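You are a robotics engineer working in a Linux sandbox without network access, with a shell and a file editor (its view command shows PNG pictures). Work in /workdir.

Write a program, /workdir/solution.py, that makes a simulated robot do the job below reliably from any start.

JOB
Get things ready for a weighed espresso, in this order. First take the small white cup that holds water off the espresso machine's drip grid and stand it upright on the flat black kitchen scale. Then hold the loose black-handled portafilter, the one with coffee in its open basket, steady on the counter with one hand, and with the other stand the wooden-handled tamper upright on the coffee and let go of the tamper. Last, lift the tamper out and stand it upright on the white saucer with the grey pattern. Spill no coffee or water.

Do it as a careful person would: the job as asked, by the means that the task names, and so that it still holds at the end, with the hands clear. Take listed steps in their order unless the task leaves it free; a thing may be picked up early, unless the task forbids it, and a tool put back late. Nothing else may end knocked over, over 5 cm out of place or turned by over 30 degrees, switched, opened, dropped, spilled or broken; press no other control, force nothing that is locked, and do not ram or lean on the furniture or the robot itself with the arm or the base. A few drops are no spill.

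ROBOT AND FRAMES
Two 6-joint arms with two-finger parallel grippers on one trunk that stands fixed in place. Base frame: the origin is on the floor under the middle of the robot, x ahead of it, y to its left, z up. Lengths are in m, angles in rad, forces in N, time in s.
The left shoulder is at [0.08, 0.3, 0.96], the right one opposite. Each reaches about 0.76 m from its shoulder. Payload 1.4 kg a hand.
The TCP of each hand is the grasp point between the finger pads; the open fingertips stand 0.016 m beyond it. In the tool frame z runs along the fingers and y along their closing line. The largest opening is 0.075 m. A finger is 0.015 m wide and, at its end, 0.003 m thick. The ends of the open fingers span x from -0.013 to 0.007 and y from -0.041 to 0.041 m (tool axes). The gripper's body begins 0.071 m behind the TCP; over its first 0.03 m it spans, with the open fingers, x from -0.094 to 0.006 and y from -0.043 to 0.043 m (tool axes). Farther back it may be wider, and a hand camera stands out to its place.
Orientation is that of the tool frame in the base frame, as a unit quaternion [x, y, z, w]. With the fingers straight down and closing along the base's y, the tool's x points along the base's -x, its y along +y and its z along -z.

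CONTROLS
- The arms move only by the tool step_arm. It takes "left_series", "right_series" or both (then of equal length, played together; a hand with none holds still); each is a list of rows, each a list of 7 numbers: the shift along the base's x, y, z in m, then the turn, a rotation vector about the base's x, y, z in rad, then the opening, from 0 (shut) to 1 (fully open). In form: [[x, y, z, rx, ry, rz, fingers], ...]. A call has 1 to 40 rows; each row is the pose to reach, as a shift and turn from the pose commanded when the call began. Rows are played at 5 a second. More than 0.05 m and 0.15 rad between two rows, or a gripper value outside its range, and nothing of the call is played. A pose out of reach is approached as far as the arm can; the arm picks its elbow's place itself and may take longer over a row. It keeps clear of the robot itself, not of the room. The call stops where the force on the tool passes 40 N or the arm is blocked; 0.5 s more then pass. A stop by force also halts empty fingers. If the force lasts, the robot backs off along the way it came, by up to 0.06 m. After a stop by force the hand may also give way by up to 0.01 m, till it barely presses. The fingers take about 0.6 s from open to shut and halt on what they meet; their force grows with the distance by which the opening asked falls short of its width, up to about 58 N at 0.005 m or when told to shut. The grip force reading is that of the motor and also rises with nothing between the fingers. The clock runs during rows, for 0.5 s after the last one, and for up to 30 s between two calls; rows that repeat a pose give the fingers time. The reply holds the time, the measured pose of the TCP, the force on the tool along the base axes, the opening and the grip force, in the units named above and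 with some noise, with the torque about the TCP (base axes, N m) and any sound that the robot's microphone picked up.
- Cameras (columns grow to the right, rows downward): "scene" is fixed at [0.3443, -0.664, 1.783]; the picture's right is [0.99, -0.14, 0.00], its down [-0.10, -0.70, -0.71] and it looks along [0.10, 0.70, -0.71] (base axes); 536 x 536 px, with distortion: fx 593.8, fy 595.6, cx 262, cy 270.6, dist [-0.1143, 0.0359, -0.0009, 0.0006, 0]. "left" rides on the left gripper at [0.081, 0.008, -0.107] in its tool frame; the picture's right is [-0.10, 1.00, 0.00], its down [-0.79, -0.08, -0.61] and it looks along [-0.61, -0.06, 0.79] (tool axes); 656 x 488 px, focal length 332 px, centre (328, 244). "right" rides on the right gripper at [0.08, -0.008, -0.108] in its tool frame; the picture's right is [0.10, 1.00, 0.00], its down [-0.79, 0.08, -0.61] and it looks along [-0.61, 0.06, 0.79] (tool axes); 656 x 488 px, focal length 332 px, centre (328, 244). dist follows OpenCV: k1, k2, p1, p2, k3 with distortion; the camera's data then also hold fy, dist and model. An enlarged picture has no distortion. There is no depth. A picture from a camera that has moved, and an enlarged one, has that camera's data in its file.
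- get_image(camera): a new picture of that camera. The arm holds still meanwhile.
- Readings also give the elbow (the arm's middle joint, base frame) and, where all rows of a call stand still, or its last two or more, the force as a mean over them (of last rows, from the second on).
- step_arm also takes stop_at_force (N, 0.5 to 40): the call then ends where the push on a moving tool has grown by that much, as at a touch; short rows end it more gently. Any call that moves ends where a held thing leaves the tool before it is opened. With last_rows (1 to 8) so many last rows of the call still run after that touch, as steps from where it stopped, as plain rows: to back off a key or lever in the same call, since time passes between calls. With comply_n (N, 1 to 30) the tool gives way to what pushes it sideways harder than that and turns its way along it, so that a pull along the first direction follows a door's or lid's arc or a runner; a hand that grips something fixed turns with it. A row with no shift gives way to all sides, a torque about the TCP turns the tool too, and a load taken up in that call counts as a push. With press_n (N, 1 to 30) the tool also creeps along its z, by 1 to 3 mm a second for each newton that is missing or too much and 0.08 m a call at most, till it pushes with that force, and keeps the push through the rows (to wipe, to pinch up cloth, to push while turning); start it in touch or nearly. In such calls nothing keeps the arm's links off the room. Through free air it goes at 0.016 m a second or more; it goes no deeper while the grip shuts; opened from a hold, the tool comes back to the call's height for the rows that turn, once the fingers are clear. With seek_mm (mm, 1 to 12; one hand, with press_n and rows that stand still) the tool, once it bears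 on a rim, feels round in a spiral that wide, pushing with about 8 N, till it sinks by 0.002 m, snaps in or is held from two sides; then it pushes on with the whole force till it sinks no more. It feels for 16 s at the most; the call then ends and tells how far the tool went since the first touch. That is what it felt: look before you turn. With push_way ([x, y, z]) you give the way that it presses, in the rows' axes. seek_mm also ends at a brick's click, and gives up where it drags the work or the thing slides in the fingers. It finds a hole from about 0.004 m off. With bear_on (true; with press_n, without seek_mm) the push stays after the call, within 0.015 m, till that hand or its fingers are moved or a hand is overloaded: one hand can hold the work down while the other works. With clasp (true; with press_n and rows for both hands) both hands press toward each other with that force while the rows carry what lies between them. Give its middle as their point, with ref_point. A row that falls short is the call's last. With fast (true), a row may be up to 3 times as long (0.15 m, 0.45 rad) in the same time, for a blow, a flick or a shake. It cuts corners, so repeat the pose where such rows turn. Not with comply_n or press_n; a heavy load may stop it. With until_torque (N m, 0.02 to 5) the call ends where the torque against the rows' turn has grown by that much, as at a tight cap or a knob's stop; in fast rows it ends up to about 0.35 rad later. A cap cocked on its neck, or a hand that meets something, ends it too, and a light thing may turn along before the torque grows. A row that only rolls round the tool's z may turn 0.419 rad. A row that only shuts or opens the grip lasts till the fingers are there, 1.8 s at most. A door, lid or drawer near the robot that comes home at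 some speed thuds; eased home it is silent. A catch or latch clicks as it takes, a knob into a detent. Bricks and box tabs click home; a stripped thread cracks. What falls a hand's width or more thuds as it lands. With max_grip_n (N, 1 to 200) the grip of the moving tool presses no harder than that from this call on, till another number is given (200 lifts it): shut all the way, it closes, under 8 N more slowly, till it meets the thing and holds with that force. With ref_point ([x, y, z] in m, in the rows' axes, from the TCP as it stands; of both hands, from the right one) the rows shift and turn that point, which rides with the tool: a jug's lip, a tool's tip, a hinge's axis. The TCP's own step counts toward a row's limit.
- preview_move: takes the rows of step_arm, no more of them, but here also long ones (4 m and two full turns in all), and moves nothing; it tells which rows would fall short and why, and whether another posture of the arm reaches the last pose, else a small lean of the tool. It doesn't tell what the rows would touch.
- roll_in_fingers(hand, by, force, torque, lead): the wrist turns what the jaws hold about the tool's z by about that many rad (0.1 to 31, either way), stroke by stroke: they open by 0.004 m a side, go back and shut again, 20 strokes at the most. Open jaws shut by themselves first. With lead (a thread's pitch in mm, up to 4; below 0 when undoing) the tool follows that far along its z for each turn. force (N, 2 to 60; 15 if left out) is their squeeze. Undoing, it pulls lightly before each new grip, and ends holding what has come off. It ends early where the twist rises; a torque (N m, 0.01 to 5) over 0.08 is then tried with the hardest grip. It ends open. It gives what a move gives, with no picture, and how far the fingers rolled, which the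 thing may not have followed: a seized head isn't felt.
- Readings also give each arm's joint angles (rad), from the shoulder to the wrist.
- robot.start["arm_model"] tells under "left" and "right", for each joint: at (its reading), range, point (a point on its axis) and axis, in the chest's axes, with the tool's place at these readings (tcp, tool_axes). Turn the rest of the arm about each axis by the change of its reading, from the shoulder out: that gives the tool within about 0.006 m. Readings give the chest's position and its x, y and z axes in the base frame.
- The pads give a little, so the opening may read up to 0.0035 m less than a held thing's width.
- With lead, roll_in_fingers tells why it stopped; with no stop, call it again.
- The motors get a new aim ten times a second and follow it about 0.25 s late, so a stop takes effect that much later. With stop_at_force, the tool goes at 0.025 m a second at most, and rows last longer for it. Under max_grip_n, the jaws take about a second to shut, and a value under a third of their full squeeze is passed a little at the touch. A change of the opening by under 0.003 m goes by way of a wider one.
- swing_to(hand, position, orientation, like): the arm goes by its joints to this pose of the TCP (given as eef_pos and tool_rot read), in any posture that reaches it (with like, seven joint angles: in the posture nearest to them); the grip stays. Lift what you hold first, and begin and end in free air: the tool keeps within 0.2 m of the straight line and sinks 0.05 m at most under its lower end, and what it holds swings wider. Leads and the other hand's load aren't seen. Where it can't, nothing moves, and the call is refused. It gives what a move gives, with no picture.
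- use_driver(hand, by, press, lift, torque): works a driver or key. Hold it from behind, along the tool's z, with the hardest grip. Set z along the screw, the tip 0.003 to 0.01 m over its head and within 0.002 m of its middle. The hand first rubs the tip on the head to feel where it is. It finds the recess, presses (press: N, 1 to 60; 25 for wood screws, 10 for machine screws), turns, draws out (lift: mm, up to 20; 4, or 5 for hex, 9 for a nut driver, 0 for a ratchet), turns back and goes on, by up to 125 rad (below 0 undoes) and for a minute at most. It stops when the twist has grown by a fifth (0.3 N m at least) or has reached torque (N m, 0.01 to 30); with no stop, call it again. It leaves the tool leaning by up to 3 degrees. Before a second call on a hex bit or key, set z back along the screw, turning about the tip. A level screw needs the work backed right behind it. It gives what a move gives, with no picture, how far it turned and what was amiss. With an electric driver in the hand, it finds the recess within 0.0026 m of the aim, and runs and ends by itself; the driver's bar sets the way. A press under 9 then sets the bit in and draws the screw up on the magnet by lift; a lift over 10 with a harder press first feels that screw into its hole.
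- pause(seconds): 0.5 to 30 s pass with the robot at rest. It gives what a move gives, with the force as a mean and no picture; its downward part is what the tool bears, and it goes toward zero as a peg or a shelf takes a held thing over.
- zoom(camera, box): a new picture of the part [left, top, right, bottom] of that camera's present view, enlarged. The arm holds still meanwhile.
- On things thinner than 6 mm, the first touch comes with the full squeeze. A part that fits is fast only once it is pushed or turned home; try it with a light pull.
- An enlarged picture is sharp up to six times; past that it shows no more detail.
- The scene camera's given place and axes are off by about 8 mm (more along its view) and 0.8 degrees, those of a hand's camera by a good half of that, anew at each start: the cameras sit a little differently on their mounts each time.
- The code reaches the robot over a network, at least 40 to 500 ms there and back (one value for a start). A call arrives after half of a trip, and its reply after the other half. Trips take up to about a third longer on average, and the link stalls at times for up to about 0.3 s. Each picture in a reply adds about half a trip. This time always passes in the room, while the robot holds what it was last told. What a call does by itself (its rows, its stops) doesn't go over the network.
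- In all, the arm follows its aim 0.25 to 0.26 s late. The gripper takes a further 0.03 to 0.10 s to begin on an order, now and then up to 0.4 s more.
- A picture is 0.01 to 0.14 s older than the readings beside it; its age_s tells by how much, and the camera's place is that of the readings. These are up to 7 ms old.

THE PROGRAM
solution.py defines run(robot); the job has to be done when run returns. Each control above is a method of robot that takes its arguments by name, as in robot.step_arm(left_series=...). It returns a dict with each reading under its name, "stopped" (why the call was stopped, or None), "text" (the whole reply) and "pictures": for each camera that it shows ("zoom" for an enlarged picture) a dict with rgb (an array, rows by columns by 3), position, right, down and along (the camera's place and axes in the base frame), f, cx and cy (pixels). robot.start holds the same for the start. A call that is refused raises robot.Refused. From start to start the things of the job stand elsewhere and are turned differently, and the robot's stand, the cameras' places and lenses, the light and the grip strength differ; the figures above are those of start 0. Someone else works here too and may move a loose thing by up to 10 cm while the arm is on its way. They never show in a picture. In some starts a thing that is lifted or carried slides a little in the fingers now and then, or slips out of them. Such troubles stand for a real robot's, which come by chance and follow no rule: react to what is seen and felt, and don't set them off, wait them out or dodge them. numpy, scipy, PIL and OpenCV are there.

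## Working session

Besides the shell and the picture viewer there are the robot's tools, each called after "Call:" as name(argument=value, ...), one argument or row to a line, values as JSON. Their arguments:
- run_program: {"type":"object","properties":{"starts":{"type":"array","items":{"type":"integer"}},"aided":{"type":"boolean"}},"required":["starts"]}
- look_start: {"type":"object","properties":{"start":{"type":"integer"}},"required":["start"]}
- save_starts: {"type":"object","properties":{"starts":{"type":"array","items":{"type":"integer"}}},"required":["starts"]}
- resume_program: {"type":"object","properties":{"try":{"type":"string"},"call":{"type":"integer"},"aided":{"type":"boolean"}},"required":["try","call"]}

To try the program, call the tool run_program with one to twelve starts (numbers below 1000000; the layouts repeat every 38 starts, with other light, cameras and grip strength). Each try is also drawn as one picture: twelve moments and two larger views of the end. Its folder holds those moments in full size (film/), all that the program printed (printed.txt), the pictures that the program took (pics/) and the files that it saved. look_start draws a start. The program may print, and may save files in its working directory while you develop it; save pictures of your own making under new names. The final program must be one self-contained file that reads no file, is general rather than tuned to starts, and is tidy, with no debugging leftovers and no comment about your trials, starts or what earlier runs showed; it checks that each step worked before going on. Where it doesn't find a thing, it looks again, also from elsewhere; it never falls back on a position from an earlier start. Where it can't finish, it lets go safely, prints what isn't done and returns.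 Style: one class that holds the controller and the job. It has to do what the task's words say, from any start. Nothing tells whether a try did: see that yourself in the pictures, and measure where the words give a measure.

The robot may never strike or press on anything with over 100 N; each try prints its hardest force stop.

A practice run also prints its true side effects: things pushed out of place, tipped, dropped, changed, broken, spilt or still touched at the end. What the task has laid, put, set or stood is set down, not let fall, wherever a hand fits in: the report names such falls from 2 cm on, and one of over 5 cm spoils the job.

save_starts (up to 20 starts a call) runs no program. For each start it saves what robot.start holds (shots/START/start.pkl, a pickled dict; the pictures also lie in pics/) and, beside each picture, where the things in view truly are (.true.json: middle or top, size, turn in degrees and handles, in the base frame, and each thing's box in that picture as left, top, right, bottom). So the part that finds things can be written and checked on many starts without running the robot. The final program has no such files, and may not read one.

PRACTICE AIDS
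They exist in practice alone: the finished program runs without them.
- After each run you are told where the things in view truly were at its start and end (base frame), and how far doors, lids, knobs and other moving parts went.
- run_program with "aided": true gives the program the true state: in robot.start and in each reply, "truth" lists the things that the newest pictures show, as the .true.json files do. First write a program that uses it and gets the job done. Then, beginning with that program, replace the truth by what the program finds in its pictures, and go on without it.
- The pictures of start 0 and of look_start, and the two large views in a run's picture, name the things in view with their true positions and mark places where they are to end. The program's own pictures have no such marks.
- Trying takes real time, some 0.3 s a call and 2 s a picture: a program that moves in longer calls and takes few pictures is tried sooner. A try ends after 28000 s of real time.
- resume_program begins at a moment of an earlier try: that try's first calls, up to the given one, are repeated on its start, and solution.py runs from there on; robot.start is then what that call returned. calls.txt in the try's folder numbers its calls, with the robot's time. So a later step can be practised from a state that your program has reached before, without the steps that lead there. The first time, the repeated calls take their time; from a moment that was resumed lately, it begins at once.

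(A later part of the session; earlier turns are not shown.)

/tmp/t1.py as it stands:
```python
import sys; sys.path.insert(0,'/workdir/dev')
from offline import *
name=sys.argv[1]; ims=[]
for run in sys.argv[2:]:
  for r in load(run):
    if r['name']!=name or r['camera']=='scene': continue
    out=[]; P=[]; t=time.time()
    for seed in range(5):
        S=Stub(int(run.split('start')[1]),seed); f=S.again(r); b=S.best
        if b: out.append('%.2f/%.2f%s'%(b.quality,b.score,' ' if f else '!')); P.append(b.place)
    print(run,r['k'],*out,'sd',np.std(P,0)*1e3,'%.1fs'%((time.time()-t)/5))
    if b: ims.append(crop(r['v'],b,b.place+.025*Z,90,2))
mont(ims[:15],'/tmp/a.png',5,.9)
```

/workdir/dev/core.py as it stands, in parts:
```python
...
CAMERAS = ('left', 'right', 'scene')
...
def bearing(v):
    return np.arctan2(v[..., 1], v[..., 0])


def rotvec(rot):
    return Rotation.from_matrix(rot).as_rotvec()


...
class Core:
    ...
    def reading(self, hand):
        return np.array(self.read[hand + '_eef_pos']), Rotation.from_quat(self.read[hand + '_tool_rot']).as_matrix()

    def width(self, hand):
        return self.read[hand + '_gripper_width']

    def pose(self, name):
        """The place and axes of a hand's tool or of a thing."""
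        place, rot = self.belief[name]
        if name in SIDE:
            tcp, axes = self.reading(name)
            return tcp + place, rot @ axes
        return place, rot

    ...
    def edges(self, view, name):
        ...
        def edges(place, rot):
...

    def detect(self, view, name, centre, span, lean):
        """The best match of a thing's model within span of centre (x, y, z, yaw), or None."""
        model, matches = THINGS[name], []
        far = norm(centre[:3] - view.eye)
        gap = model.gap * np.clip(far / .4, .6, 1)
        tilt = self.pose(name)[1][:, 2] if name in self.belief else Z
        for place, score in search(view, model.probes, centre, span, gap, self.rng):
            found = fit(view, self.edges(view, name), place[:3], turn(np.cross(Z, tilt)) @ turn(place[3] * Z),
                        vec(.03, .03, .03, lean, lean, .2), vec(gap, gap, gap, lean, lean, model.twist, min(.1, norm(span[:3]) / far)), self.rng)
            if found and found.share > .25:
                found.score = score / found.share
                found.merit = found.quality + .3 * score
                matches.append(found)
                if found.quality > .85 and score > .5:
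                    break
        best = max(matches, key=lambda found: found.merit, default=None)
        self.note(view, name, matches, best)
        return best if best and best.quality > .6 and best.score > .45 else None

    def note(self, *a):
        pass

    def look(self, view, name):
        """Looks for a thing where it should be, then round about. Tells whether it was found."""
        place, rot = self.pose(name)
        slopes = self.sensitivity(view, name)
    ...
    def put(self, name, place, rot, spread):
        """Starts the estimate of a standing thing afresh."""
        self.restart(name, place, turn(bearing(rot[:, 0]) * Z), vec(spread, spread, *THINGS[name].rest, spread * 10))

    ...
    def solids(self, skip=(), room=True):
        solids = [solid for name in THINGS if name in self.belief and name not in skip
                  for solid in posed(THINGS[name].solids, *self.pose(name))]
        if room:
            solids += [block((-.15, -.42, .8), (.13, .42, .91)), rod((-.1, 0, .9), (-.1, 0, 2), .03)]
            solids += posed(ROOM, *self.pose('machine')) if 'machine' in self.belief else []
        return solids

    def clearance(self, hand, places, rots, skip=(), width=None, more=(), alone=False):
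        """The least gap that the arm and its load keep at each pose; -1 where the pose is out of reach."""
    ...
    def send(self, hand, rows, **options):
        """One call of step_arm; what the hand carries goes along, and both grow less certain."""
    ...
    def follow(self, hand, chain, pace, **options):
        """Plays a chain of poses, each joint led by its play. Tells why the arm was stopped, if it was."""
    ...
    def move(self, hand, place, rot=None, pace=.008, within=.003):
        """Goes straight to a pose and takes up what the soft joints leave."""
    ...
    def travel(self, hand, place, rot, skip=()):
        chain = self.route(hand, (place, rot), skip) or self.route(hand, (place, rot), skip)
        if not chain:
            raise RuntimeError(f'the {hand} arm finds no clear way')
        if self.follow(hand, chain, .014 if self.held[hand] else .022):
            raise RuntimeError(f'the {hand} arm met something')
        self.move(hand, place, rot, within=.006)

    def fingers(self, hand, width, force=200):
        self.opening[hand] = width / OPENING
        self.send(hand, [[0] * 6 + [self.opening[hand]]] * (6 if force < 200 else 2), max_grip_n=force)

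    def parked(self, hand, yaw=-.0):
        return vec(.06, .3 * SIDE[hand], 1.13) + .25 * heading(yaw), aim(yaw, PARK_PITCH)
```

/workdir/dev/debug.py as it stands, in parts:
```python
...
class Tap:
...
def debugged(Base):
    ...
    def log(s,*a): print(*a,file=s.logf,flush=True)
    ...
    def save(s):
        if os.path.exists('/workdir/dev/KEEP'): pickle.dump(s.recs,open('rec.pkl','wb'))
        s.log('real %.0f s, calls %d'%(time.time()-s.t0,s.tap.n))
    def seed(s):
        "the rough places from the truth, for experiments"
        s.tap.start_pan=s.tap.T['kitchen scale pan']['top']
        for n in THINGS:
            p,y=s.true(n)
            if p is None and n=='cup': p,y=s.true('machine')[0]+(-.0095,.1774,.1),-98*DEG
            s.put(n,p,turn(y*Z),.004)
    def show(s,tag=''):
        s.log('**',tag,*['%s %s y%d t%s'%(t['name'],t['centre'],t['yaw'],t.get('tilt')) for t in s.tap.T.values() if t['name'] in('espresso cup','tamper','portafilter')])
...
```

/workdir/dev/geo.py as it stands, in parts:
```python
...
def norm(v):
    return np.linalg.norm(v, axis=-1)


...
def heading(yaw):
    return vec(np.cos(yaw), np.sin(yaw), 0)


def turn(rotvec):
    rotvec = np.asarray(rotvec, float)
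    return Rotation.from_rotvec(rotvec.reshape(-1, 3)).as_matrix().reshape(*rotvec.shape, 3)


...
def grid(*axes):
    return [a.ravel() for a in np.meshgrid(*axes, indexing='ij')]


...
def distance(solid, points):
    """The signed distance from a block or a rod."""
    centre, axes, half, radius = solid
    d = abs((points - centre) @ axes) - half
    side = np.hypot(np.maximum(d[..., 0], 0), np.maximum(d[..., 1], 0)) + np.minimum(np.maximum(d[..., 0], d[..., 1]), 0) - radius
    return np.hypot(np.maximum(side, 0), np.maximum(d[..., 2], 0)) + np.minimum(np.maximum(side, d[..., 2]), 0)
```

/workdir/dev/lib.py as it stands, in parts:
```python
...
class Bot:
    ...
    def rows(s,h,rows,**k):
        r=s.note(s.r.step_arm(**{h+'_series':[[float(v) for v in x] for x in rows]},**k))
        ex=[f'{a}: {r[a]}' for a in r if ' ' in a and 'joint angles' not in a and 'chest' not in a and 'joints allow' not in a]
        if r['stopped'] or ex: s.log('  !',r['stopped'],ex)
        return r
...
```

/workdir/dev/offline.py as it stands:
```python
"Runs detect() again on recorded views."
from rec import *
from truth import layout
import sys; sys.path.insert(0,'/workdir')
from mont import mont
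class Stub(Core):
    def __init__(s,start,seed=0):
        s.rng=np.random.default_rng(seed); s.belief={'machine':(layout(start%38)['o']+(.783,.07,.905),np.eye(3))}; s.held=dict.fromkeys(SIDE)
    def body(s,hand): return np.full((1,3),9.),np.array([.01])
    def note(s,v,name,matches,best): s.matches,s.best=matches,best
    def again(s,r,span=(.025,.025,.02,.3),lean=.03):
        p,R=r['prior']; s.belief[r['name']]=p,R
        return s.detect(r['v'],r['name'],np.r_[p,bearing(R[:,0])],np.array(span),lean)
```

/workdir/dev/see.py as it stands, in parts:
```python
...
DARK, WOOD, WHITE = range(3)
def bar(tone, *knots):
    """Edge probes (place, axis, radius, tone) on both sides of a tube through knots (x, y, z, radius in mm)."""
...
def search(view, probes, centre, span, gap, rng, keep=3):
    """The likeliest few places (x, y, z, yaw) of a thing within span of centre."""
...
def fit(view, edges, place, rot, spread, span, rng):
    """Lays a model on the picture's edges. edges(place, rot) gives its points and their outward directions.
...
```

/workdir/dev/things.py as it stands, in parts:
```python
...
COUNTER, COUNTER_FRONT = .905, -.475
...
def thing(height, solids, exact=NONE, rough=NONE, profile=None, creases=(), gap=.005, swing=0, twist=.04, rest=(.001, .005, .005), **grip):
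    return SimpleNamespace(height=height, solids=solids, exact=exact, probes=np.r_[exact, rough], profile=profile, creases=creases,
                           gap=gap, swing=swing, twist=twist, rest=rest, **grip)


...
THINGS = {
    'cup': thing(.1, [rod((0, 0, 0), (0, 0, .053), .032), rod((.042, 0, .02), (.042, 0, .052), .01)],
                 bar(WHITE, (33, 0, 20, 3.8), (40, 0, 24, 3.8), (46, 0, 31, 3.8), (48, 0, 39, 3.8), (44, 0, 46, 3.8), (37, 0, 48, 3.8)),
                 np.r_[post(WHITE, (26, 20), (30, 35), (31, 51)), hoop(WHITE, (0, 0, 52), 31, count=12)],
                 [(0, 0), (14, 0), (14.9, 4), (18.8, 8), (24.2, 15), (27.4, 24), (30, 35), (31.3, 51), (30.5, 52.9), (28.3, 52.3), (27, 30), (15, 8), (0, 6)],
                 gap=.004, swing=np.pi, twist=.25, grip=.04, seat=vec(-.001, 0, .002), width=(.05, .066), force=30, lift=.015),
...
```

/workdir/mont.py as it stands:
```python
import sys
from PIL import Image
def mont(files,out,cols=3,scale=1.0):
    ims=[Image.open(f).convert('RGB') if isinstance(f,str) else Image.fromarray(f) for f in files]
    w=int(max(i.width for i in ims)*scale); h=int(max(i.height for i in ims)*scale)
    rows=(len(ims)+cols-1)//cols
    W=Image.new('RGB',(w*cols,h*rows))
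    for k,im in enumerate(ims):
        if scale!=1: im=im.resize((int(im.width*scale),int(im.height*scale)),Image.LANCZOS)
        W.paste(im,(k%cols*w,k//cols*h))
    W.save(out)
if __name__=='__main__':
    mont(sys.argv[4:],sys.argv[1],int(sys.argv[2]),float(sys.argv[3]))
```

View /tmp/a.png

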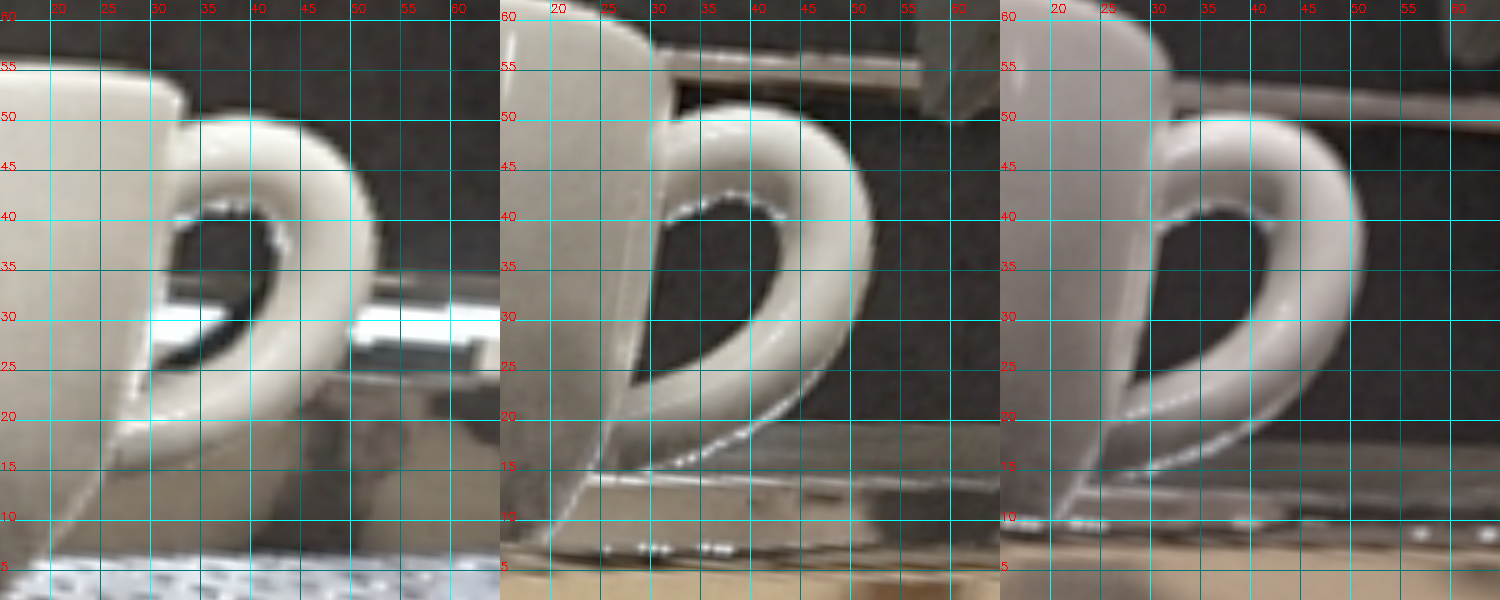

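```bash
cd /workdir/dev
python - <<'E'
s=open('things.py').read()
s=s.replace("bar(WHITE, (33, 0, 20, 3.8), (40, 0, 24, 3.8), (46, 0, 31, 3.8), (48, 0, 39, 3.8), (44, 0, 46, 3.8), (37, 0, 48, 3.8))",
"bar(WHITE, *[(x, 0, z, 4.4) for x, z in [(30, 19.3), (34, 20.7), (38, 22.8), (41, 25.2), (43.5, 28.3), (45.5, 31.5), (46.8, 35),\n                                                          (47.4, 39.5), (46, 43.4), (43, 45.7), (38.5, 46.2), (33.5, 45)]])")
open('things.py','w').write(s)
s=open('core.py').read()
a=s.index("    def detect("); b=s.index("    def note(")
s=s[:a]+'''    def detect(self, view, name, centre, span, lean):
        """The best match of a thing's model within span of centre (x, y, z, yaw), or None."""
        model, far, matches = THINGS[name], norm(centre[:3] - view.eye), []
        gap = model.gap * np.clip(far / .4, .6, 1)
        tilt = turn(np.cross(Z, self.pose(name)[1][:, 2]) if name in self.belief else 0 * Z)
        reach = vec(gap, gap, gap, lean, lean, model.twist, min(.1, norm(span[:3]) / far))

        def match(place, rot, score):
            found = fit(view, self.edges(view, name), place, rot, vec(.03, .03, .03, lean, lean, .2), reach, self.rng)
            if found and found.share > .25:
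                found.score, found.merit = score, found.quality + .3 * score * found.share
                matches.append(found)
            return max(matches, key=lambda found: found.merit, default=None)

        best = None
        for place, score in search(view, model.probes, centre, span, gap, self.rng):
            best = match(place[:3], tilt @ turn(place[3] * Z), score)
            if best and best.quality > .85 and score > .4:
                break
        if best and best.quality < .85:
            best = match(best.place, tilt @ turn(bearing(best.rot[:, 0]) * Z), best.score)
        self.note(view, name, matches, best)
        return best if best and best.quality > .6 and best.score / best.share > .3 else None

'''+s[b:]
open('core.py','w').write(s)
E
cat > job.py <<'E'
from core import *

PITCHES, SWINGS = np.arange(-14, 76, 2.5) * DEG, np.arange(-75, 76, 15) * DEG
ENOUGH, AMPLE = .008, .025
PAN = vec(.018, 0, .018)


class Job(Core):

    # Planning

    def room(self, hand, places, rots, shifts, **options):
        """The least clearance over some shifts of each pose, as far as it matters."""
        shape, gaps = places.shape[:-1], np.full(places[..., 0].size, AMPLE)
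        for shift in shifts:
            keep = gaps > 0
            gaps[keep] = np.minimum(gaps[keep], self.clearance(hand, (places + shift).reshape(-1, 3)[keep], rots.reshape(-1, 3, 3)[keep], **options))
        return gaps.reshape(shape)

    def grips(self, hand, name, feet, **options):
        """For a turned thing standing at each of some places: the tool's axes and their merit by place, yaw and pitch."""
        model = THINGS[name]
        rots = aim(bearing(feet - vec(.06, .3 * SIDE[hand], 0))[:, None, None] + SWINGS[:, None], PITCHES)
        places = feet[:, None, None] + model.grip * Z - rots @ model.seat
        gaps = self.room(hand, places, rots, [0, -.06 * rots[..., 2], model.lift * Z], **{'skip': [name], 'width': OPENING, 'alone': True, **options})
        return rots, gaps - .001 * abs(SWINGS)[:, None] - .002 * abs(PITCHES - .9)

    def free_spots(self, name):
        """Places on the counter and on the front of the drip grid where a turned thing can stand with room round it."""
        machine = self.pose('machine')[0]
        spots = vec(*grid(machine[0] + np.arange(-.425, -.2, .035), np.arange(-.7, .7, .05)), COUNTER)
        spots = spots[np.min([distance(solid, spots + .012 * Z) for solid in self.solids([name])], 0) > .06]
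        if name == 'cup':
            spots = np.r_[spots, machine + vec(-.055, np.arange(.12, .25, .02), .1)]
        return spots

    def plan_leg(self, name, ends):
        """The next carry toward a goal: hand, its axes at the thing, the place to go to or None for the goal.

        ends gives for each hand the merit of each pitch at the goal."""
        here = self.pose(name)[0]
        starts = {hand: self.grips(hand, name, here[None]) for hand in SIDE}
        options = [(np.minimum(starts[hand][1][0], ends[hand]), hand, None) for hand in SIDE]
        if max(merit.max() for merit, _, _ in options) < ENOUGH + .004:
            spots = self.free_spots(name)
            stops = {hand: self.grips(hand, name, spots)[1].max(1) for hand in SIDE}
            onward = np.max([np.minimum(stops[hand], ends[hand]).max(1) for hand in SIDE], 0)
            for hand in SIDE:
                merits = np.minimum(np.minimum(starts[hand][1], stops[hand][:, None]), onward[:, None, None])
                options += [(merit - .002 - .015 * norm(spot - here), hand, spot) for merit, spot in zip(merits, spots)]
        merit, hand, spot = max(options, key=lambda option: option[0].max())
        self.log('plan', name, hand, spot, merit.max(), np.unravel_index(merit.argmax(), merit.shape))
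        if merit.max() < 0:
            raise RuntimeError(f'no hand can take the {name} where it has to go')
        return hand, starts[hand][0][0][np.unravel_index(merit.argmax(), merit.shape)], spot

    # Handling

    def see(self, hand, *names):
        view = self.view(hand)
        return [self.look(view, name) for name in names]

    def take(self, hand, name, grip):
        """Closes in on a thing, looking as it goes, and grips it. grip() gives the tool's pose at the thing."""
        model, planned = THINGS[name], self.pose(name)[0]
        self.fingers(hand, OPENING)
        for back in .09, .05, .025, 0:
            place, rot = grip()
            (self.travel if back == .09 else self.move)(hand, place - back * rot[:, 2], rot)
            if not self.see(hand, name)[0] or norm(self.pose(name)[0] - planned) > .03:
                raise RuntimeError(f'the {name} is not where it was')
        for _ in range(3):
            miss = (grip()[0] - self.pose(hand)[0]) @ rot
            self.log('miss', miss * 1e3)
            if (abs(miss) < (.003, .0015, .003)).all():
                break
            self.move(hand, *grip(), within=.001)
            self.see(hand, name)
        self.fingers(hand, 0, model.force)
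        if not model.width[0] < self.width(hand) < model.width[1]:
            raise RuntimeError(f'the {hand} hand missed the {name}')

    def lift(self, hand, name):
        self.held[hand] = name
        self.cov[self.slot[name], self.slot[name]] += np.diag(vec(.002, .002, .002, .04, .04, .1) ** 2)
        self.move(hand, self.pose(hand)[0] + THINGS[name].lift * Z, pace=.005)
        self.see(hand, name)

    def carrying(self, hand, place, yaw):
        """The tool's pose that brings the thing it holds to a place, level and with the tool heading that way."""
        (tcp, rot), (foot, axes) = self.pose(hand), self.pose(self.held[hand])
        change = turn(np.cross(axes[:, 2], Z))
        change = turn((yaw - bearing(change @ rot[:, 1])) * Z) @ change
        return place + change @ (tcp - foot), change @ rot

    def stand(self, hand, name, target, *marks):
        """Stands the turned thing that a hand holds at target(), looking at the marks on the way."""
        pitch = -np.arcsin((self.pose(hand)[1][:, 2] * self.pose(name)[1][:, 2]).sum())
        held, self.held[hand] = name, None
        rots, merit = self.grips(hand, name, target()[None])
        self.held[hand] = held
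        yaw = bearing(rots[0, merit[0, :, abs(PITCHES - pitch).argmin()].argmax(), 0, :, 1])
        self.travel(hand, *self.carrying(hand, target() + .035 * Z, yaw))
        for height in .015, .006:
            self.see(hand, *marks, name)
            self.move(hand, *self.carrying(hand, target() + height * Z, yaw), pace=.005, within=.002)
        self.touch_down(hand)
        self.release(hand, target()[2])

    def touch_down(self, hand):
        self.send(hand, [[0, 0, -.002, 0, 0, 0, self.opening[hand]]])
        for k in range(6):
            self.show('down')
            if self.send(hand, [[0, 0, -.001 * k, 0, 0, 0, self.opening[hand]] for k in range(1, 4)], stop_at_force=5):
                break
        self.show('down')

    def release(self, hand, height):
        name, self.held[hand] = self.held[hand], None
        place, rot = self.pose(name)
        self.fingers(hand, OPENING)
        self.put(name, np.r_[place[:2], height], rot, .006)
        tcp, rot = self.pose(hand)
        self.move(hand, tcp - .06 * rot[:, 2])
        self.see(hand, name)

    def turned_grip(self, name, rot):
        return lambda: (self.pose(name)[0] + THINGS[name].grip * Z - rot @ THINGS[name].seat, rot)

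    def relocate(self, name, support, offset):
        def target():
            place, rot = self.pose(support)
            return place + rot @ offset

        for _ in range(4):
            if norm(self.pose(name)[0] - target()) < .015:
                return
            hand, rot, spot = self.plan_leg(name, {hand: self.grips(hand, name, target()[None], skip=[name, support] if name == 'tamper' else [name])[1][0].max(0) for hand in SIDE})
            self.take(hand, name, self.turned_grip(name, rot))
            self.show('taken')
            self.lift(hand, name)
            self.show('lifted')
            if spot is None:
                self.stand(hand, name, target, support)
            else:
                self.stand(hand, name, lambda: spot)
            self.show('stood')
E
cat > ../solution.py <<'E'
import sys; sys.path.insert(0,'/workdir/dev')
from debug import *
from job import Job
def run(robot):
    b=debugged(Job)(robot)
    try:
        for h in SIDE: b.view(h,robot.start['pictures'][h]); b.log(h,b.mount[h].shift,b.mount[h].quality)
        b.view('scene'); b.seed()
        for h in SIDE: b.travel(h,*b.parked(h,-.2*SIDE[h]))
        for c in CAMERAS:
            v=b.view(c)
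            for n in('scale','tamper','portafilter','saucer'): b.look(v,n)
        b.relocate('cup','scale',vec(.018,0,.018))
        for h in SIDE: b.travel(h,*b.parked(h))
    except Exception: b.log(traceback.format_exc()); print('EXC')
    b.save()
E
python /tmp/t1.py cup 010_start0 010_start10
```

```text
010_start0 20 0.82/0.60  0.83/0.59  0.83/0.60  0.84/0.60  0.83/0.60  sd [0.1677 0.0192 0.0195] 0.6s
010_start0 21 0.86/0.72  0.87/0.72  0.86/0.71  0.85/0.73  0.86/0.71  sd [0.2066 0.0158 0.0107] 0.4s
010_start0 22 0.82/0.51  0.81/0.54  0.81/0.61  0.81/0.54  0.81/0.60  sd [0.1285 0.0379 0.0079] 0.6s
010_start0 23 0.83/0.44  0.84/0.44  0.84/0.43  0.84/0.44  0.83/0.38  sd [0.3215 0.0255 0.0104] 0.6s
010_start0 24 0.83/0.44  0.84/0.44  0.84/0.43  0.84/0.44  0.83/0.38  sd [0.3215 0.0255 0.0104] 0.6s
010_start0 25 0.76/0.73  0.76/0.74  0.75/0.73  0.75/0.73  0.75/0.72  sd [0.4262 0.0961 0.1708] 0.7s
010_start0 26 0.72/0.65  0.72/0.65  0.72/0.64  0.72/0.65  0.67/0.65  sd [0.1315 0.0075 0.0513] 0.7s
010_start10 17 0.83/0.64  0.82/0.64  0.84/0.64  0.84/0.65  0.84/0.64  sd [0.3183 0.0075 0.0392] 0.5s
010_start10 18 0.86/0.59  0.86/0.60  0.86/0.60  0.86/0.60  0.86/0.59  sd [0.1733 0.1026 0.0067] 0.3s
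010_start10 19 0.78/0.75  0.80/0.70  0.79/0.77  0.78/0.74  0.80/0.75  sd [0.0965 0.046  0.021 ] 0.6s
010_start10 20 0.87/0.65  0.87/0.62  0.87/0.63  0.86/0.63  0.87/0.64  sd [0.037  0.011  0.0025] 0.7s
010_start10 21 0.85/0.68  0.85/0.70  0.85/0.71  0.85/0.71  0.85/0.68  sd [0.0091 0.0111 0.0037] 0.4s
010_start10 22 0.86/0.66  0.87/0.68  0.86/0.67  0.86/0.67  0.86/0.66  sd [0.0477 0.014  0.0204] 0.5s
```

Call:
run_program(
  starts=[10],
  aided=true,
)

```text
start 10: the program ran to its end; ended at 51 s after 16 calls; force stops 0; side effects: none; picture: runs/011_start10/film.png
truly, at the start (base frame, m): espresso cup middle [0.772, 0.237, 1.032], turned -98.0 degrees; kitchen scale pan top [0.478, 0.28, 0.923], turned -90.0 degrees; portafilter middle [0.444, -0.001, 0.938], turned -98.0 degrees; tamper middle [0.406, 0.141, 0.948], turned -79.0 degrees; left portafilter top [0.514, -0.011, 0.955], turned -98.0 degrees; saucer middle [0.531, -0.151, 0.913], turned -163.0 degrees; kitchen scale tare button middle [0.374, 0.225, 0.924], slid to -0.0 (shut 0.0, open 0.002); kitchen scale middle [0.46, 0.28, 0.914], turned -90.0 degrees; steel milk jug middle [0.598, -0.43, 0.96], turned -95.0 degrees; dosing cup middle [0.6, -0.58, 0.935], turned -90.0 degrees; dry rag middle [0.668, 0.131, 0.917], its own corners [[0.611, 0.19, 0.908], [0.607, 0.18, 0.914], [0.591, 0.169, 0.915], [0.612, 0.189, 0.924]], 29% lying open
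truly, at the end (base frame, m): espresso cup middle [0.778, 0.235, 1.032], turned -77.0 degrees; kitchen scale pan top [0.478, 0.28, 0.923], turned -90.0 degrees; portafilter middle [0.444, -0.001, 0.938], turned -98.0 degrees; tamper middle [0.406, 0.141, 0.948], turned -79.0 degrees; left portafilter top [0.514, -0.011, 0.955], turned -98.0 degrees; saucer middle [0.531, -0.151, 0.913], turned -163.0 degrees; drip grid middle [0.767, 0.229, 1.015], turned -90.0 degrees; hot water spout middle [0.805, 0.235, 1.138], turned to 0.0 degrees (shut -24.0, open 24.0); portafilter middle [0.714, 0.082, 1.123], turned -100.0 degrees; dry rag middle [0.668, 0.131, 0.917], its own corners [[0.611, 0.19, 0.908], [0.607, 0.18, 0.914], [0.591, 0.169, 0.915], [0.612, 0.189, 0.924]], 29% lying open; right brew lever middle [0.747, 0.089, 1.312], turned to -28.0 degrees (shut -28.0, open 28.0); left brew lever middle [0.747, 0.41, 1.312], turned to -28.0 degrees (shut -28.0, open 28.0); kitchen scale middle [0.46, 0.28, 0.914], turned -90.0 degrees; espresso cup middle [0.98, 0.262, 1.315], turned -127.0 degrees; steam wand rag middle [0.765, -0.101, 1.013], its own corners [[0.836, -0.059, 1.02], [0.837, -0.14, 1.015], [0.698, -0.142, 1.014], [0.697, -0.062, 1.02]], 38% lying open; steam wand middle [0.775, -0.108, 1.167], turned to -0.0 degrees (shut 0.0, open 30.0)
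truly, parts that move: kitchen scale tare button slides from 0 (shut) to 2 (open) mm: -0 at the start, -0 to -0 on the way, -0 at the end; hot water spout turns from -24 (shut) to 24 (open) degrees: 0 at the start, 0 to 0 on the way, 0 at the end; left brew lever turns from -28 (shut) to 28 (open) degrees: -28 at the start, -28 to -28 on the way, -28 at the end; right brew lever turns from -28 (shut) to 28 (open) degrees: -28 at the start, -28 to -28 on the way, -28 at the end; left temperature up key slides from 0 (shut) to 1 (open) mm: -0 at the start, -0 to -0 on the way, -0 at the end; left group heater switch turns from 20 (shut) to -20 (open) degrees: -20 at the start, -20 to -20 on the way, -20 at the end; left temperature down key slides from 0 (shut) to 1 (open) mm: -0 at the start, -0 to -0 on the way, -0 at the end; right group heater switch turns from 20 (shut) to -20 (open) degrees: -20 at the start, -20 to -20 on the way, -20 at the end
EXC
```

```bash
cd /workdir/runs/011_start10; sed -n '/plan/,$p' log.txt | cut -c1-230; python ../../mont.py /tmp/a.png 4 0.6 fits/*cup.jpg
```

```text
plan cup left [0.393 0.45  0.905] 0.00939927638547743 (np.int64(5), np.int64(7))
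   #7 t32.6 l n2 d [0. 0. 0.] p [0.3064, 0.25, 1.1328] F [0.5, 0.1, 0.0] w 0.075 0.1 {'max_grip_n': 200}  
   #8 t38.4 l n24 d [380.8  13.  -96.5] p [0.6834, 0.2604, 1.0393] F [-6.0, 0.4, -0.1] w 0.075 0.0   
  see 13 (#9) left cup [q0.85 s0.69 v0.69] [q0.90 s0.62 v0.71] d [  6.5  -2.1 -10.7] r [-1.5 -0.   4.4] sd [1.2 0.5 0.5]
     -> [0.7753 0.2468 1.0047] err [ 1.8 -0.6 -0.3] tilt [ 0. -0.] cam b [-8.5 -4.6 18.3] w [-3.2 -3.7  0.5]
   #10 t42.5 l n9 d [ 46.7  -9.8 -15. ] p [0.7313, 0.2542, 1.0276] F [-6.7, 1.1, -1.0] w 0.075 0.1   
  see 14 (#11) left cup [q0.37 s0.62 v0.75] [q0.46 s0.54 v0.74] [q0.77 s0.54 v0.71] d [ 1.3 -6.3  0.1] r [-1.3 -0.3  2.3] sd [1.1 0.6 0.5]
     -> [0.7755 0.2466 1.0047] err [ 2.  -0.8 -0.3] tilt [ 0.  -0.1] cam b [-9.2  1.  18.3] w [-2.8 -3.6  0. ]
   #12 t45.9 l n6 d [26.2 -6.8 -0.8] p [0.7568, 0.2481, 1.028] F [-7.3, 1.0, -1.6] w 0.075 0.0   
  see 15 (#13) left cup [q0.64 s0.43 v0.63] [q0.48 s0.32 v0.42] [q0.22 s0.32 v0.58] [q0.67 s0.43 v0.61] d [ 0.4 -1.5  0. ] r [-0.6 -0.1  4.5] sd [1.4 0.8 0.7]
     -> [0.7755 0.2465 1.0047] err [-210.8  -23.9 -283.3] tilt [ 0.  -0.1] cam b [-9.4  2.1 18.4] w [-2.8 -3.7 -0.3]
   #14 t49.4 l n6 d [25.7 -3.6 -2.8] p [0.7845, 0.2432, 1.0284] F [0.0, 1.1, 0.4] w 0.075 0.1   
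   #15 t50.6 l n2 d [-3.   1.5  5.5] p [0.783, 0.2445, 1.0236] F [2.8, 0.3, 1.7] w 0.075 0.0   
  see 16 (#16) left cup 
  see 17 (#16) left cup [q0.33 s0.42 v0.28] [q0.40 s0.42 v0.26] d [ -9.1 -51.1   2.6] r [ -0.4  -0.2 -32.9] sd [5.9 3.  2.5]
Traceback (most recent call last):
  File "solution.py", line 13, in run
    b.relocate('cup','scale',vec(.018,0,.018))
    ~~~~~~~~~~^^^^^^^^^^^^^^^^^^^^^^^^^^^^^^^^
  File "/workdir/dev/job.py", line 139, in relocate
    self.take(hand, name, self.turned_grip(name, rot))
    ~~~~~~~~~^^^^^^^^^^^^^^^^^^^^^^^^^^^^^^^^^^^^^^^^^
  File "/workdir/dev/job.py", line 71, in take
    raise RuntimeError(f'the {name} is not where it was')
RuntimeError: the cup is not where it was

real 97 s, calls 16
```

View /tmp/a.png

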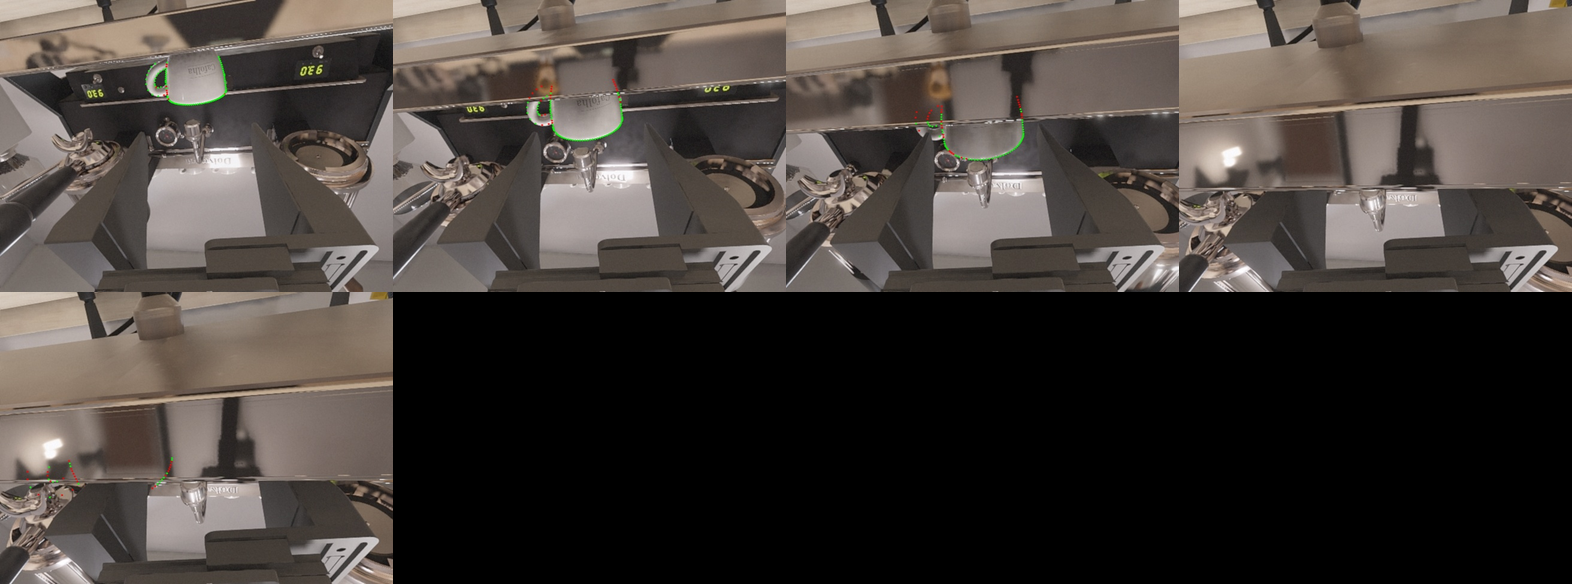

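```bash
cd /workdir; cat > solution.py <<'E'
import sys; sys.path.insert(0,'/workdir/dev')
from debug import *
from job import Job
def run(robot):
    b=debugged(Job)(robot); rows=[]
    try:
        for h in SIDE: b.view(h,robot.start['pictures'][h]); b.log(h,b.mount[h].shift,b.mount[h].quality)
        b.view('scene'); b.seed()
        h='left'; b.travel(h,*b.parked(h,-.2*SIDE[h]))
        b.see(h,'scale','tamper','portafilter')
        R=aim(-.5,50*DEG); P=b.pose('tamper')[0]+.07*Z-R[:,2]*.07
        b.travel(h,P,R); b.see(h,'tamper'); b.move(h,P+R[:,2]*.02,R); b.see(h,'tamper')
        w=b.belief[h][1]; T=b.pose('tamper')
        side=heading(-.5+np.pi/2); out=heading(-.5)
        steps=[]
        for a in (side,out,Z): steps+=[a*k for k in (.006,.003,.003,-.002,-.002,-.002,-.003,-.003,-.006,.002,.002,.002)]
        for d in steps:
            p,r=b.pose(h); b.follow(h,[(p,r),(p+d,r)],.004)
            v=b.view(h); p0,r0=b.pose('tamper')
            f=b.detect(v,'tamper',np.r_[p0,0],vec(.012,.012,.012,0),.02)
            tcp,rot=b.reading(h)
            rows.append((d,tcp,np.array(b.read[h+'_joint angles'])[[0,1,3,4,5,6]],f.place-T[0] if f else np.full(3,np.nan),rotvec(f.rot@r0.T) if f else np.zeros(3)))
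        F=np.c_[out,side,Z]; last=rows[0]
        for r in rows: b.log('ROW',np.round(r[0]@F*1e3),'read',np.round((r[1]-rows[0][1])@F*1e3,1),'hidden',np.round(-r[3]@F*1e3,1),'q',np.round((r[2]-rows[0][2])*1e3),np.round(r[4]@F/DEG,1)[:2])
    except Exception: b.log(traceback.format_exc()); print('EXC')
    b.save()
E
```

```text
(no output)
```

Call:
run_program(
  starts=[10,35],
  aided=true,
)

```text
start 10: the program ran to its end; ended at 96 s after 79 calls; force stops 0; side effects: tamper was dragged, not carried; picture: runs/012_start10/film.png
truly, at the start (base frame, m): espresso cup middle [0.772, 0.237, 1.032], turned -98.0 degrees; kitchen scale pan top [0.478, 0.28, 0.923], turned -90.0 degrees; portafilter middle [0.444, -0.001, 0.938], turned -98.0 degrees; tamper middle [0.406, 0.141, 0.948], turned -79.0 degrees; left portafilter top [0.514, -0.011, 0.955], turned -98.0 degrees; saucer middle [0.531, -0.151, 0.913], turned -163.0 degrees; kitchen scale tare button middle [0.374, 0.225, 0.924], slid to -0.0 (shut 0.0, open 0.002); kitchen scale middle [0.46, 0.28, 0.914], turned -90.0 degrees; steel milk jug middle [0.598, -0.43, 0.96], turned -95.0 degrees; dosing cup middle [0.6, -0.58, 0.935], turned -90.0 degrees; dry rag middle [0.668, 0.131, 0.917], its own corners [[0.611, 0.19, 0.908], [0.607, 0.18, 0.914], [0.591, 0.169, 0.915], [0.612, 0.189, 0.924]], 29% lying open
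truly, at the end (base frame, m): espresso cup middle [0.772, 0.237, 1.032], turned -98.0 degrees; kitchen scale pan top [0.478, 0.28, 0.923], turned -90.0 degrees; portafilter middle [0.444, -0.001, 0.938], turned -98.0 degrees; tamper middle [0.351, 0.146, 0.948], turned -77.0 degrees; left portafilter top [0.514, -0.011, 0.955], turned -98.0 degrees; saucer middle [0.531, -0.151, 0.913], turned -163.0 degrees; kitchen scale tare button middle [0.374, 0.225, 0.924], slid to -0.0 (shut 0.0, open 0.002); kitchen scale middle [0.46, 0.28, 0.914], turned -90.0 degrees; dry rag middle [0.668, 0.131, 0.917], its own corners [[0.611, 0.19, 0.908], [0.607, 0.18, 0.914], [0.591, 0.169, 0.915], [0.612, 0.189, 0.924]], 29% lying open; steel milk jug middle [0.598, -0.43, 0.96], turned -95.0 degrees; dosing cup middle [0.6, -0.58, 0.935], turned -90.0 degrees; portafilter middle [0.714, 0.082, 1.123], turned -100.0 degrees; drip grid middle [0.767, 0.229, 1.015], turned -90.0 degrees
truly, parts that move: kitchen scale tare button slides from 0 (shut) to 2 (open) mm: -0 at the start, -0 to -0 on the way, -0 at the end

start 35: the program ran to its end; ended at 78 s after 79 calls; force stops 0; side effects: none; picture: runs/012_start35/film.png
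truly, at the start (base frame, m): espresso cup middle [0.772, 0.237, 1.032], turned -98.0 degrees; kitchen scale pan top [0.478, 0.28, 0.923], turned -90.0 degrees; portafilter middle [0.416, -0.014, 0.938], turned -95.0 degrees; tamper middle [0.4, 0.142, 0.948], turned -112.0 degrees; left portafilter top [0.487, -0.02, 0.955], turned -95.0 degrees; saucer middle [0.422, -0.263, 0.913], turned 48.0 degrees; kitchen scale tare button middle [0.374, 0.225, 0.924], slid to -0.0 (shut 0.0, open 0.002); kitchen scale middle [0.46, 0.28, 0.914], turned -90.0 degrees; steel milk jug middle [0.598, -0.43, 0.96], turned -95.0 degrees; dosing cup middle [0.6, -0.58, 0.935], turned -90.0 degrees; dry rag middle [0.668, 0.131, 0.917], its own corners [[0.611, 0.19, 0.908], [0.607, 0.18, 0.914], [0.591, 0.169, 0.915], [0.612, 0.189, 0.924]], 29% lying open
truly, at the end (base frame, m): espresso cup middle [0.772, 0.237, 1.032], turned -98.0 degrees; kitchen scale pan top [0.478, 0.28, 0.923], turned -90.0 degrees; portafilter middle [0.416, -0.014, 0.938], turned -95.0 degrees; tamper middle [0.4, 0.142, 0.948], turned -112.0 degrees; left portafilter top [0.487, -0.02, 0.955], turned -95.0 degrees; saucer middle [0.422, -0.263, 0.913], turned 48.0 degrees; kitchen scale tare button middle [0.374, 0.225, 0.924], slid to -0.0 (shut 0.0, open 0.002); kitchen scale middle [0.46, 0.28, 0.914], turned -90.0 degrees; dry rag middle [0.668, 0.131, 0.917], its own corners [[0.611, 0.19, 0.908], [0.607, 0.18, 0.914], [0.591, 0.169, 0.915], [0.612, 0.189, 0.924]], 29% lying open; steel milk jug middle [0.598, -0.43, 0.96], turned -95.0 degrees; portafilter middle [0.714, 0.082, 1.123], turned -100.0 degrees; dosing cup middle [0.6, -0.58, 0.935], turned -90.0 degrees; drip grid middle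 [0.767, 0.229, 1.015], turned -90.0 degrees
truly, parts that move: kitchen scale tare button slides from 0 (shut) to 2 (open) mm: -0 at the start, -0 to -0 on the way, -0 at the end
```

```bash
cd /workdir/runs; paste <(grep -h -E "ROW|Error" 012_start10/log.txt | cut -c4- | tr -s ' ') <(grep -h -E "ROW|Error" 012_start35/log.txt| sed 's/.*read/read/' | sed 's/ q .*//' | tr -s ' ') | column -t -s $'\t'
```

```text
bash: column: command not found
```

```bash
cd /workdir/runs; grep -h -E "ROW|Error" 012_start35/log.txt | cut -c4- | tr -s ' '; echo;  grep -h -E "ROW|Error" 012_start10/log.txt | cut -c4- | tr -s ' ' | head -5; grep -v ROW 012_start10/log.txt | head -24 | cut -c1-200; grep -i -n "moved\|someone" 012_start10/calls.txt 012_start10/printed.txt | head
```

```text
 [0. 6. 0.] read [0. 0. 0.] hidden [ 0.3 0. -0.4] q [0. 0. 0. 0. 0. 0.] [-0. 0.]
 [0. 3. 0.] read [ 0.2 2.8 -0.4] hidden [-0.1 -0. -0. ] q [-11. 4. -2. 0. -7. -8.] [-0. 0.]
 [0. 3. 0.] read [ 0.3 5.9 -0.9] hidden [-0.3 0. -0.4] q [-21. 7. -4. 0. -12. -17.] [-0.1 0.1]
 [-0. -2. 0.] read [0. 4.6 0.6] hidden [-0.2 1.6 -0.1] q [-18. 2. -4. 0. -11. -15.] [-0. 0.]
 [-0. -2. 0.] read [-0.6 1.8 1. ] hidden [0.1 1.4 0. ] q [ -9. -5. 0. -1. -9. -10.] [0.1 0.1]
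 [-0. -2. 0.] read [-0.8 -0.4 0.6] hidden [-0. 1.1 -0.1] q [-2. -5. 1. -1. -4. -5.] [0. 0.1]
 [-0. -3. 0.] read [ 0.7 -2.6 1.4] hidden [ 0. 1.2 -0.2] q [ 7. -5. 3. -8. 0. 4.] [0. 0.]
 [-0. -3. 0.] read [ 0.7 -5.7 0.9] hidden [ 0.1 1. -0.2] q [17. -5. 5. -8. 5. 7.] [0. 0.]
 [-0. -6. 0.] read [ 0.3 -11.7 0.3] hidden [ 0.2 0.9 -0.2] q [ 40. -9. 10. -12. 21. 25.] [0. 0.1]
 [0. 2. 0.] read [ 1.1 -9.1 0.3] hidden [ 0.1 -0.5 -0.1] q [ 33. -7. 7. -12. 19. 21.] [-0. 0.1]
 [0. 2. 0.] read [ 1.1 -7.4 0.4] hidden [ 0.3 -0.5 -0.1] q [ 28. -5. 5. -12. 19. 20.] [-0. 0.]
 [0. 2. 0.] read [ 2.1 -4.7 0.6] hidden [ 0.3 -0.3 0. ] q [ 19. -2. 1. -12. 16. 13.] [0. 0.]
 [6. 0. 0.] read [ 6.2 -5.6 -1.7] hidden [-0.2 0.9 -0.2] q [ 22. 18. -7. -15. 16. 16.] [-0. 0.]
 [3. 0. 0.] read [ 8.9 -5.4 -0.3] hidden [-0.1 1.1 -0.1] q [ 24. 28. -21. -15. 16. 16.] [-0. -0.]
 [3. 0. 0.] read [12.5 -5.8 -0.8] hidden [-0.2 1.4 -0.1] q [ 26. 42. -30. -17. 17. 18.] [-0. -0.1]
 [-2. -0. 0.] read [ 9. -5.1 -2.6] hidden [-0.2 0.1 0.1] q [ 24. 33. -18. -15. 21. 23.] [ 0. -0.]
 [-2. -0. 0.] read [ 8.3 -4.8 -1.2] hidden [-0.1 0. -0.3] q [ 24. 26. -16. -17. 21. 21.] [0. 0.]
 [-2. -0. 0.] read [ 6.2 -5.1 -0.7] hidden [-0.1 0.2 0.1] q [ 24. 18. -11. -15. 21. 21.] [0. 0.]
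 [-3. -0. 0.] read [ 2.6 -6.2 -0.4] hidden [ 0.4 -0.7 0. ] q [ 21. 4. 0. -10. 9. 16.] [-0. 0.]
 [-3. -0. 0.] read [-0.4 -5.1 0.7] hidden [ 0.4 -0.5 0. ] q [16. -9. 5. -5. 9. 14.] [-0. 0.1]
 [-6. -0. 0.] read [-6.3 -5. 1.6] hidden [ 0.3 -0.2 0. ] q [ 14. -31. 21. 2. 7. 13.] [-0. 0.1]
 [2. 0. 0.] read [-3.3 -6.3 0.9] hidden [ 0.3 1.6 -0.1] q [ 19. -17. 14. -3. 7. 11.] [-0. 0.1]
 [2. 0. 0.] read [-1.6 -7.6 0.3] hidden [-0. 1.5 -0.1] q [ 22. -10. 10. -5. 7. 11.] [-0. 0.1]
 [2. 0. 0.] read [ 0.9 -7.3 -0.4] hidden [ 0.2 1.4 -0.3] q [22. -2. 5. -8. 7. 11.] [-0. 0.]
 [0. 0. 6.] read [ 1.4 -7.6 5.8] hidden [-0.3 1.2 0. ] q [ 22. 0. -21. 16. 5. 9.] [-0.1 -0. ]
 [0. 0. 3.] read [ 1.4 -7.7 8.1] hidden [-0.1 1.3 -0.2] q [ 22. 0. -30. 23. 5. 9.] [-0. -0.1]
 [0. 0. 3.] read [ 1.2 -7.4 11.9] hidden [ 0.1 0.9 -0.2] q [ 22. 0. -44. 39. 5. 7.] [-0. -0.1]
 [ 0. 0. -2.] read [ 2.2 -7.6 10.4] hidden [-0.1 1.2 0. ] q [ 22. 0. -37. 25. 5. 9.] [-0.1 -0.1]
 [ 0. 0. -2.] read [ 2.4 -7. 8.6] hidden [-0. 0.8 -0.1] q [ 21. 2. -33. 23. 5. 9.] [-0. -0.1]
 [ 0. 0. -2.] read [ 2. -7.2 6.4] hidden [-0.1 0.9 0.2] q [ 22. 2. -26. 18. 5. 9.] [-0.1 0. ]
 [ 0. 0. -3.] read [ 1.5 -6.9 3.4] hidden [ 0.1 0.5 -0. ] q [ 21. 2. -16. 9. 3. 9.] [-0.1 0. ]
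 [ 0. 0. -3.] read [ 1.2 -7.1 -0.3] hidden [ 0.1 0.5 -0.1] q [21. 2. 0. -3. 5. 9.] [-0. 0.1]
 [ 0. 0. -6.] read [ 1.5 -7.3 -6.9] hidden [0.3 0.8 0.1] q [ 22. 4. 24. -29. 5. 9.] [-0.1 0.2]
 [0. 0. 2.] read [ 0.1 -7.1 -5.9] hidden [ 0.3 0.5 -0.4] q [ 21. 2. 17. -15. 3. 9.] [-0. 0.1]
 [0. 0. 2.] read [ 0.5 -7.4 -3.8] hidden [ 0.2 0.8 -0.2] q [ 22. 2. 10. -10. 5. 9.] [-0. 0.1]
 [0. 0. 2.] read [ 0.6 -7.9 -1.7] hidden [ 0.3 1.4 -0.2] q [24. 2. 3. -3. 5. 9.] [-0. 0.1]

 [0. 6. 0.] read [0. 0. 0.] hidden [ 1. -0.8 -0.2] q [0. 0. 0. 0. 0. 0.] [ 0.4 -0.2]
 [0. 3. 0.] read [-0.2 4.3 -0.2] hidden [ 1.5 -0.3 -0.3] q [-16. 0. 0. 0. -7. -13.] [ 0.4 -0.1]
 [0. 3. 0.] read [-0.5 7.1 -0.3] hidden [ 1.3 0.1 -0.2] q [-28. 2. 0. 0. -16. -23.] [ 0.3 -0.1]
 [-0. -2. 0.] read [-0.6 5.9 -0.4] hidden [ 1.4 1.5 -0.3] q [-23. 0. 0. 0. -14. -21.] [ 0.4 -0.1]
 [-0. -2. 0.] read [-0.4 3.6 -0.2] hidden [ 1.2 1. -0.2] q [-16. 0. 2. -2. -14. -16.] [ 0.5 -0.1]
left [-0.0008 -0.0019  0.0056] 0.8653846153846154
right [-0.0007 -0.003  -0.0032] 0.9615384615384616
   #2 t3.9 l n9 d [  3.2 -50.4 102.7] p [0.306, 0.25, 1.1315] F [-0.2, 0.8, -3.0] w 0.075 0.0   
  see 1 (#3) left scale [q1.00 s0.67 v0.67] d [ -7.3  18.2 -17.8] r [ 3.4  3.9 -0.5] sd [2.4 0.5 1.2]
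     -> [0.4606 0.281  0.9049] err [ 0.6  1.  -0.1] tilt [0. 0.] cam b [-2.9 -4.7  9.8] w [-3.  -3.1 -0.1]
  see 2 (#3) left tamper [q0.94 s1.00 v1.00] d [-2.   1.2  0.6] r [0.7 0.9 3.3] sd [1.  0.7 1.3]
     -> [0.4053 0.1414 0.905 ] err [-0.7  0.4  0. ] tilt [0. 0.] cam b [-3.4 -4.3  8.5] w [-3.2 -3.5 -0.2]
  see 3 (#3) left portafilter [q0.74 s1.00 v1.00] [q0.73 s1.00 v1.00] [q0.66 s0.99 v1.00] [q0.73 s1.00 v1.00] d [-0.5 -2.8 -3.1] r [ 1.8  4.9 -4.4] sd [3.9 3.5 2.5]
     -> [ 0.5147 -0.0118  0.9728] err [ 0.7 -0.8 -0.2] tilt [ 0.3 -3. ] cam b [-6.3 -3.5  7.1] w [-3.7 -4.1  0.4]
   #4 t9.3 l n10 d [  65.6  -85.1 -120.3] p [0.3715, 0.168, 1.0193] F [-0.3, -0.4, 2.7] w 0.075 0.1   
  see 4 (#5) left tamper [q0.25 s0.54 v0.70] [q0.89 s0.54 v0.63] d [-53.3   7.8  -0.6] r [ 0.2 -1.   1.8] sd [0.5 0.5 0.4]
     -> [0.4033 0.1432 0.9057] err [52.3 -2.8  0.7] tilt [0.  0.1] cam b [43.6 -7.  10.5] w [-3.8 -3.6 -0.8]
   #6 t13.0 l n8 d [-37.9  -2.5 -11. ] p [0.3339, 0.1626, 1.0039] F [3.0, -0.2, 1.5] w 0.075 0.1   
  see 5 (#7) left tamper [q0.88 s0.94 v1.00] d [-0.3  4.3  2.8] r [ 0.6 -0.9  7.3] sd [0.4 0.2 0.3]
     -> [0.4033 0.1433 0.9058] err [52.3 -2.7  0.8] tilt [0. 0.] cam b [ 44.1 -10.    8.2] w [-4.2 -3.3 -1.2]
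   #8 t15.3 l n3 d [ 3.2  6.5 -0. ] p [0.3363, 0.1673, 1.0038] F [2.2, -1.6, 2.4] w 0.075 0.0   
  see 6 (#9) left tamper [q0.92 s0.93 v1.00] d [-0.5  1.2  0.2] r [ 0.3 -0.4 -2. ] sd [0.4 0.3 0.3]
   #10 t17.5 l n2 d [ 1.3  2.7 -0. ] p [0.3382, 0.1712, 1.0036] F [2.8, -2.2, 1.7] w 0.075 0.1   
  see 7 (#11) left tamper [q0.92 s0.93 v1.00] d [-1.2  1.   0.3] r [ 0.3 -0.3 -0.1] sd [0.4 0.3 0.3]
   #12 t19.9 l n2 d [1.3 2.7 0. ] p [0.3393, 0.1738, 1.0035] F [0.8, -2.1, 1.8] w 0.075 0.2   
  see 8 (#13) left tamper [q0.91 s0.92 v1.00] d [-1.2  0.5  0.2] r [ 0.2 -0.3  1.3] sd [0.3 0.3 0.3]
   #14 t22.1 l n2 d [-1.4 -2.9  0. ] p [0.3386, 0.1728, 1.0034] F [2.3, -0.3, 1.4] w 0.075 0.1   
  see 9 (#15) left tamper [q0.91 s0.93 v1.00] d [-1.9 -0.6  0.3] r [ 0.2 -0.3 -0.1] sd [0.3 0.3 0.3]
   #16 t24.3 l n2 d [-0.9 -1.8  0. ] p [0.3377, 0.1706, 1.0036] F [3.2, -0.1, 1.9] w 0.075 0.0   
```

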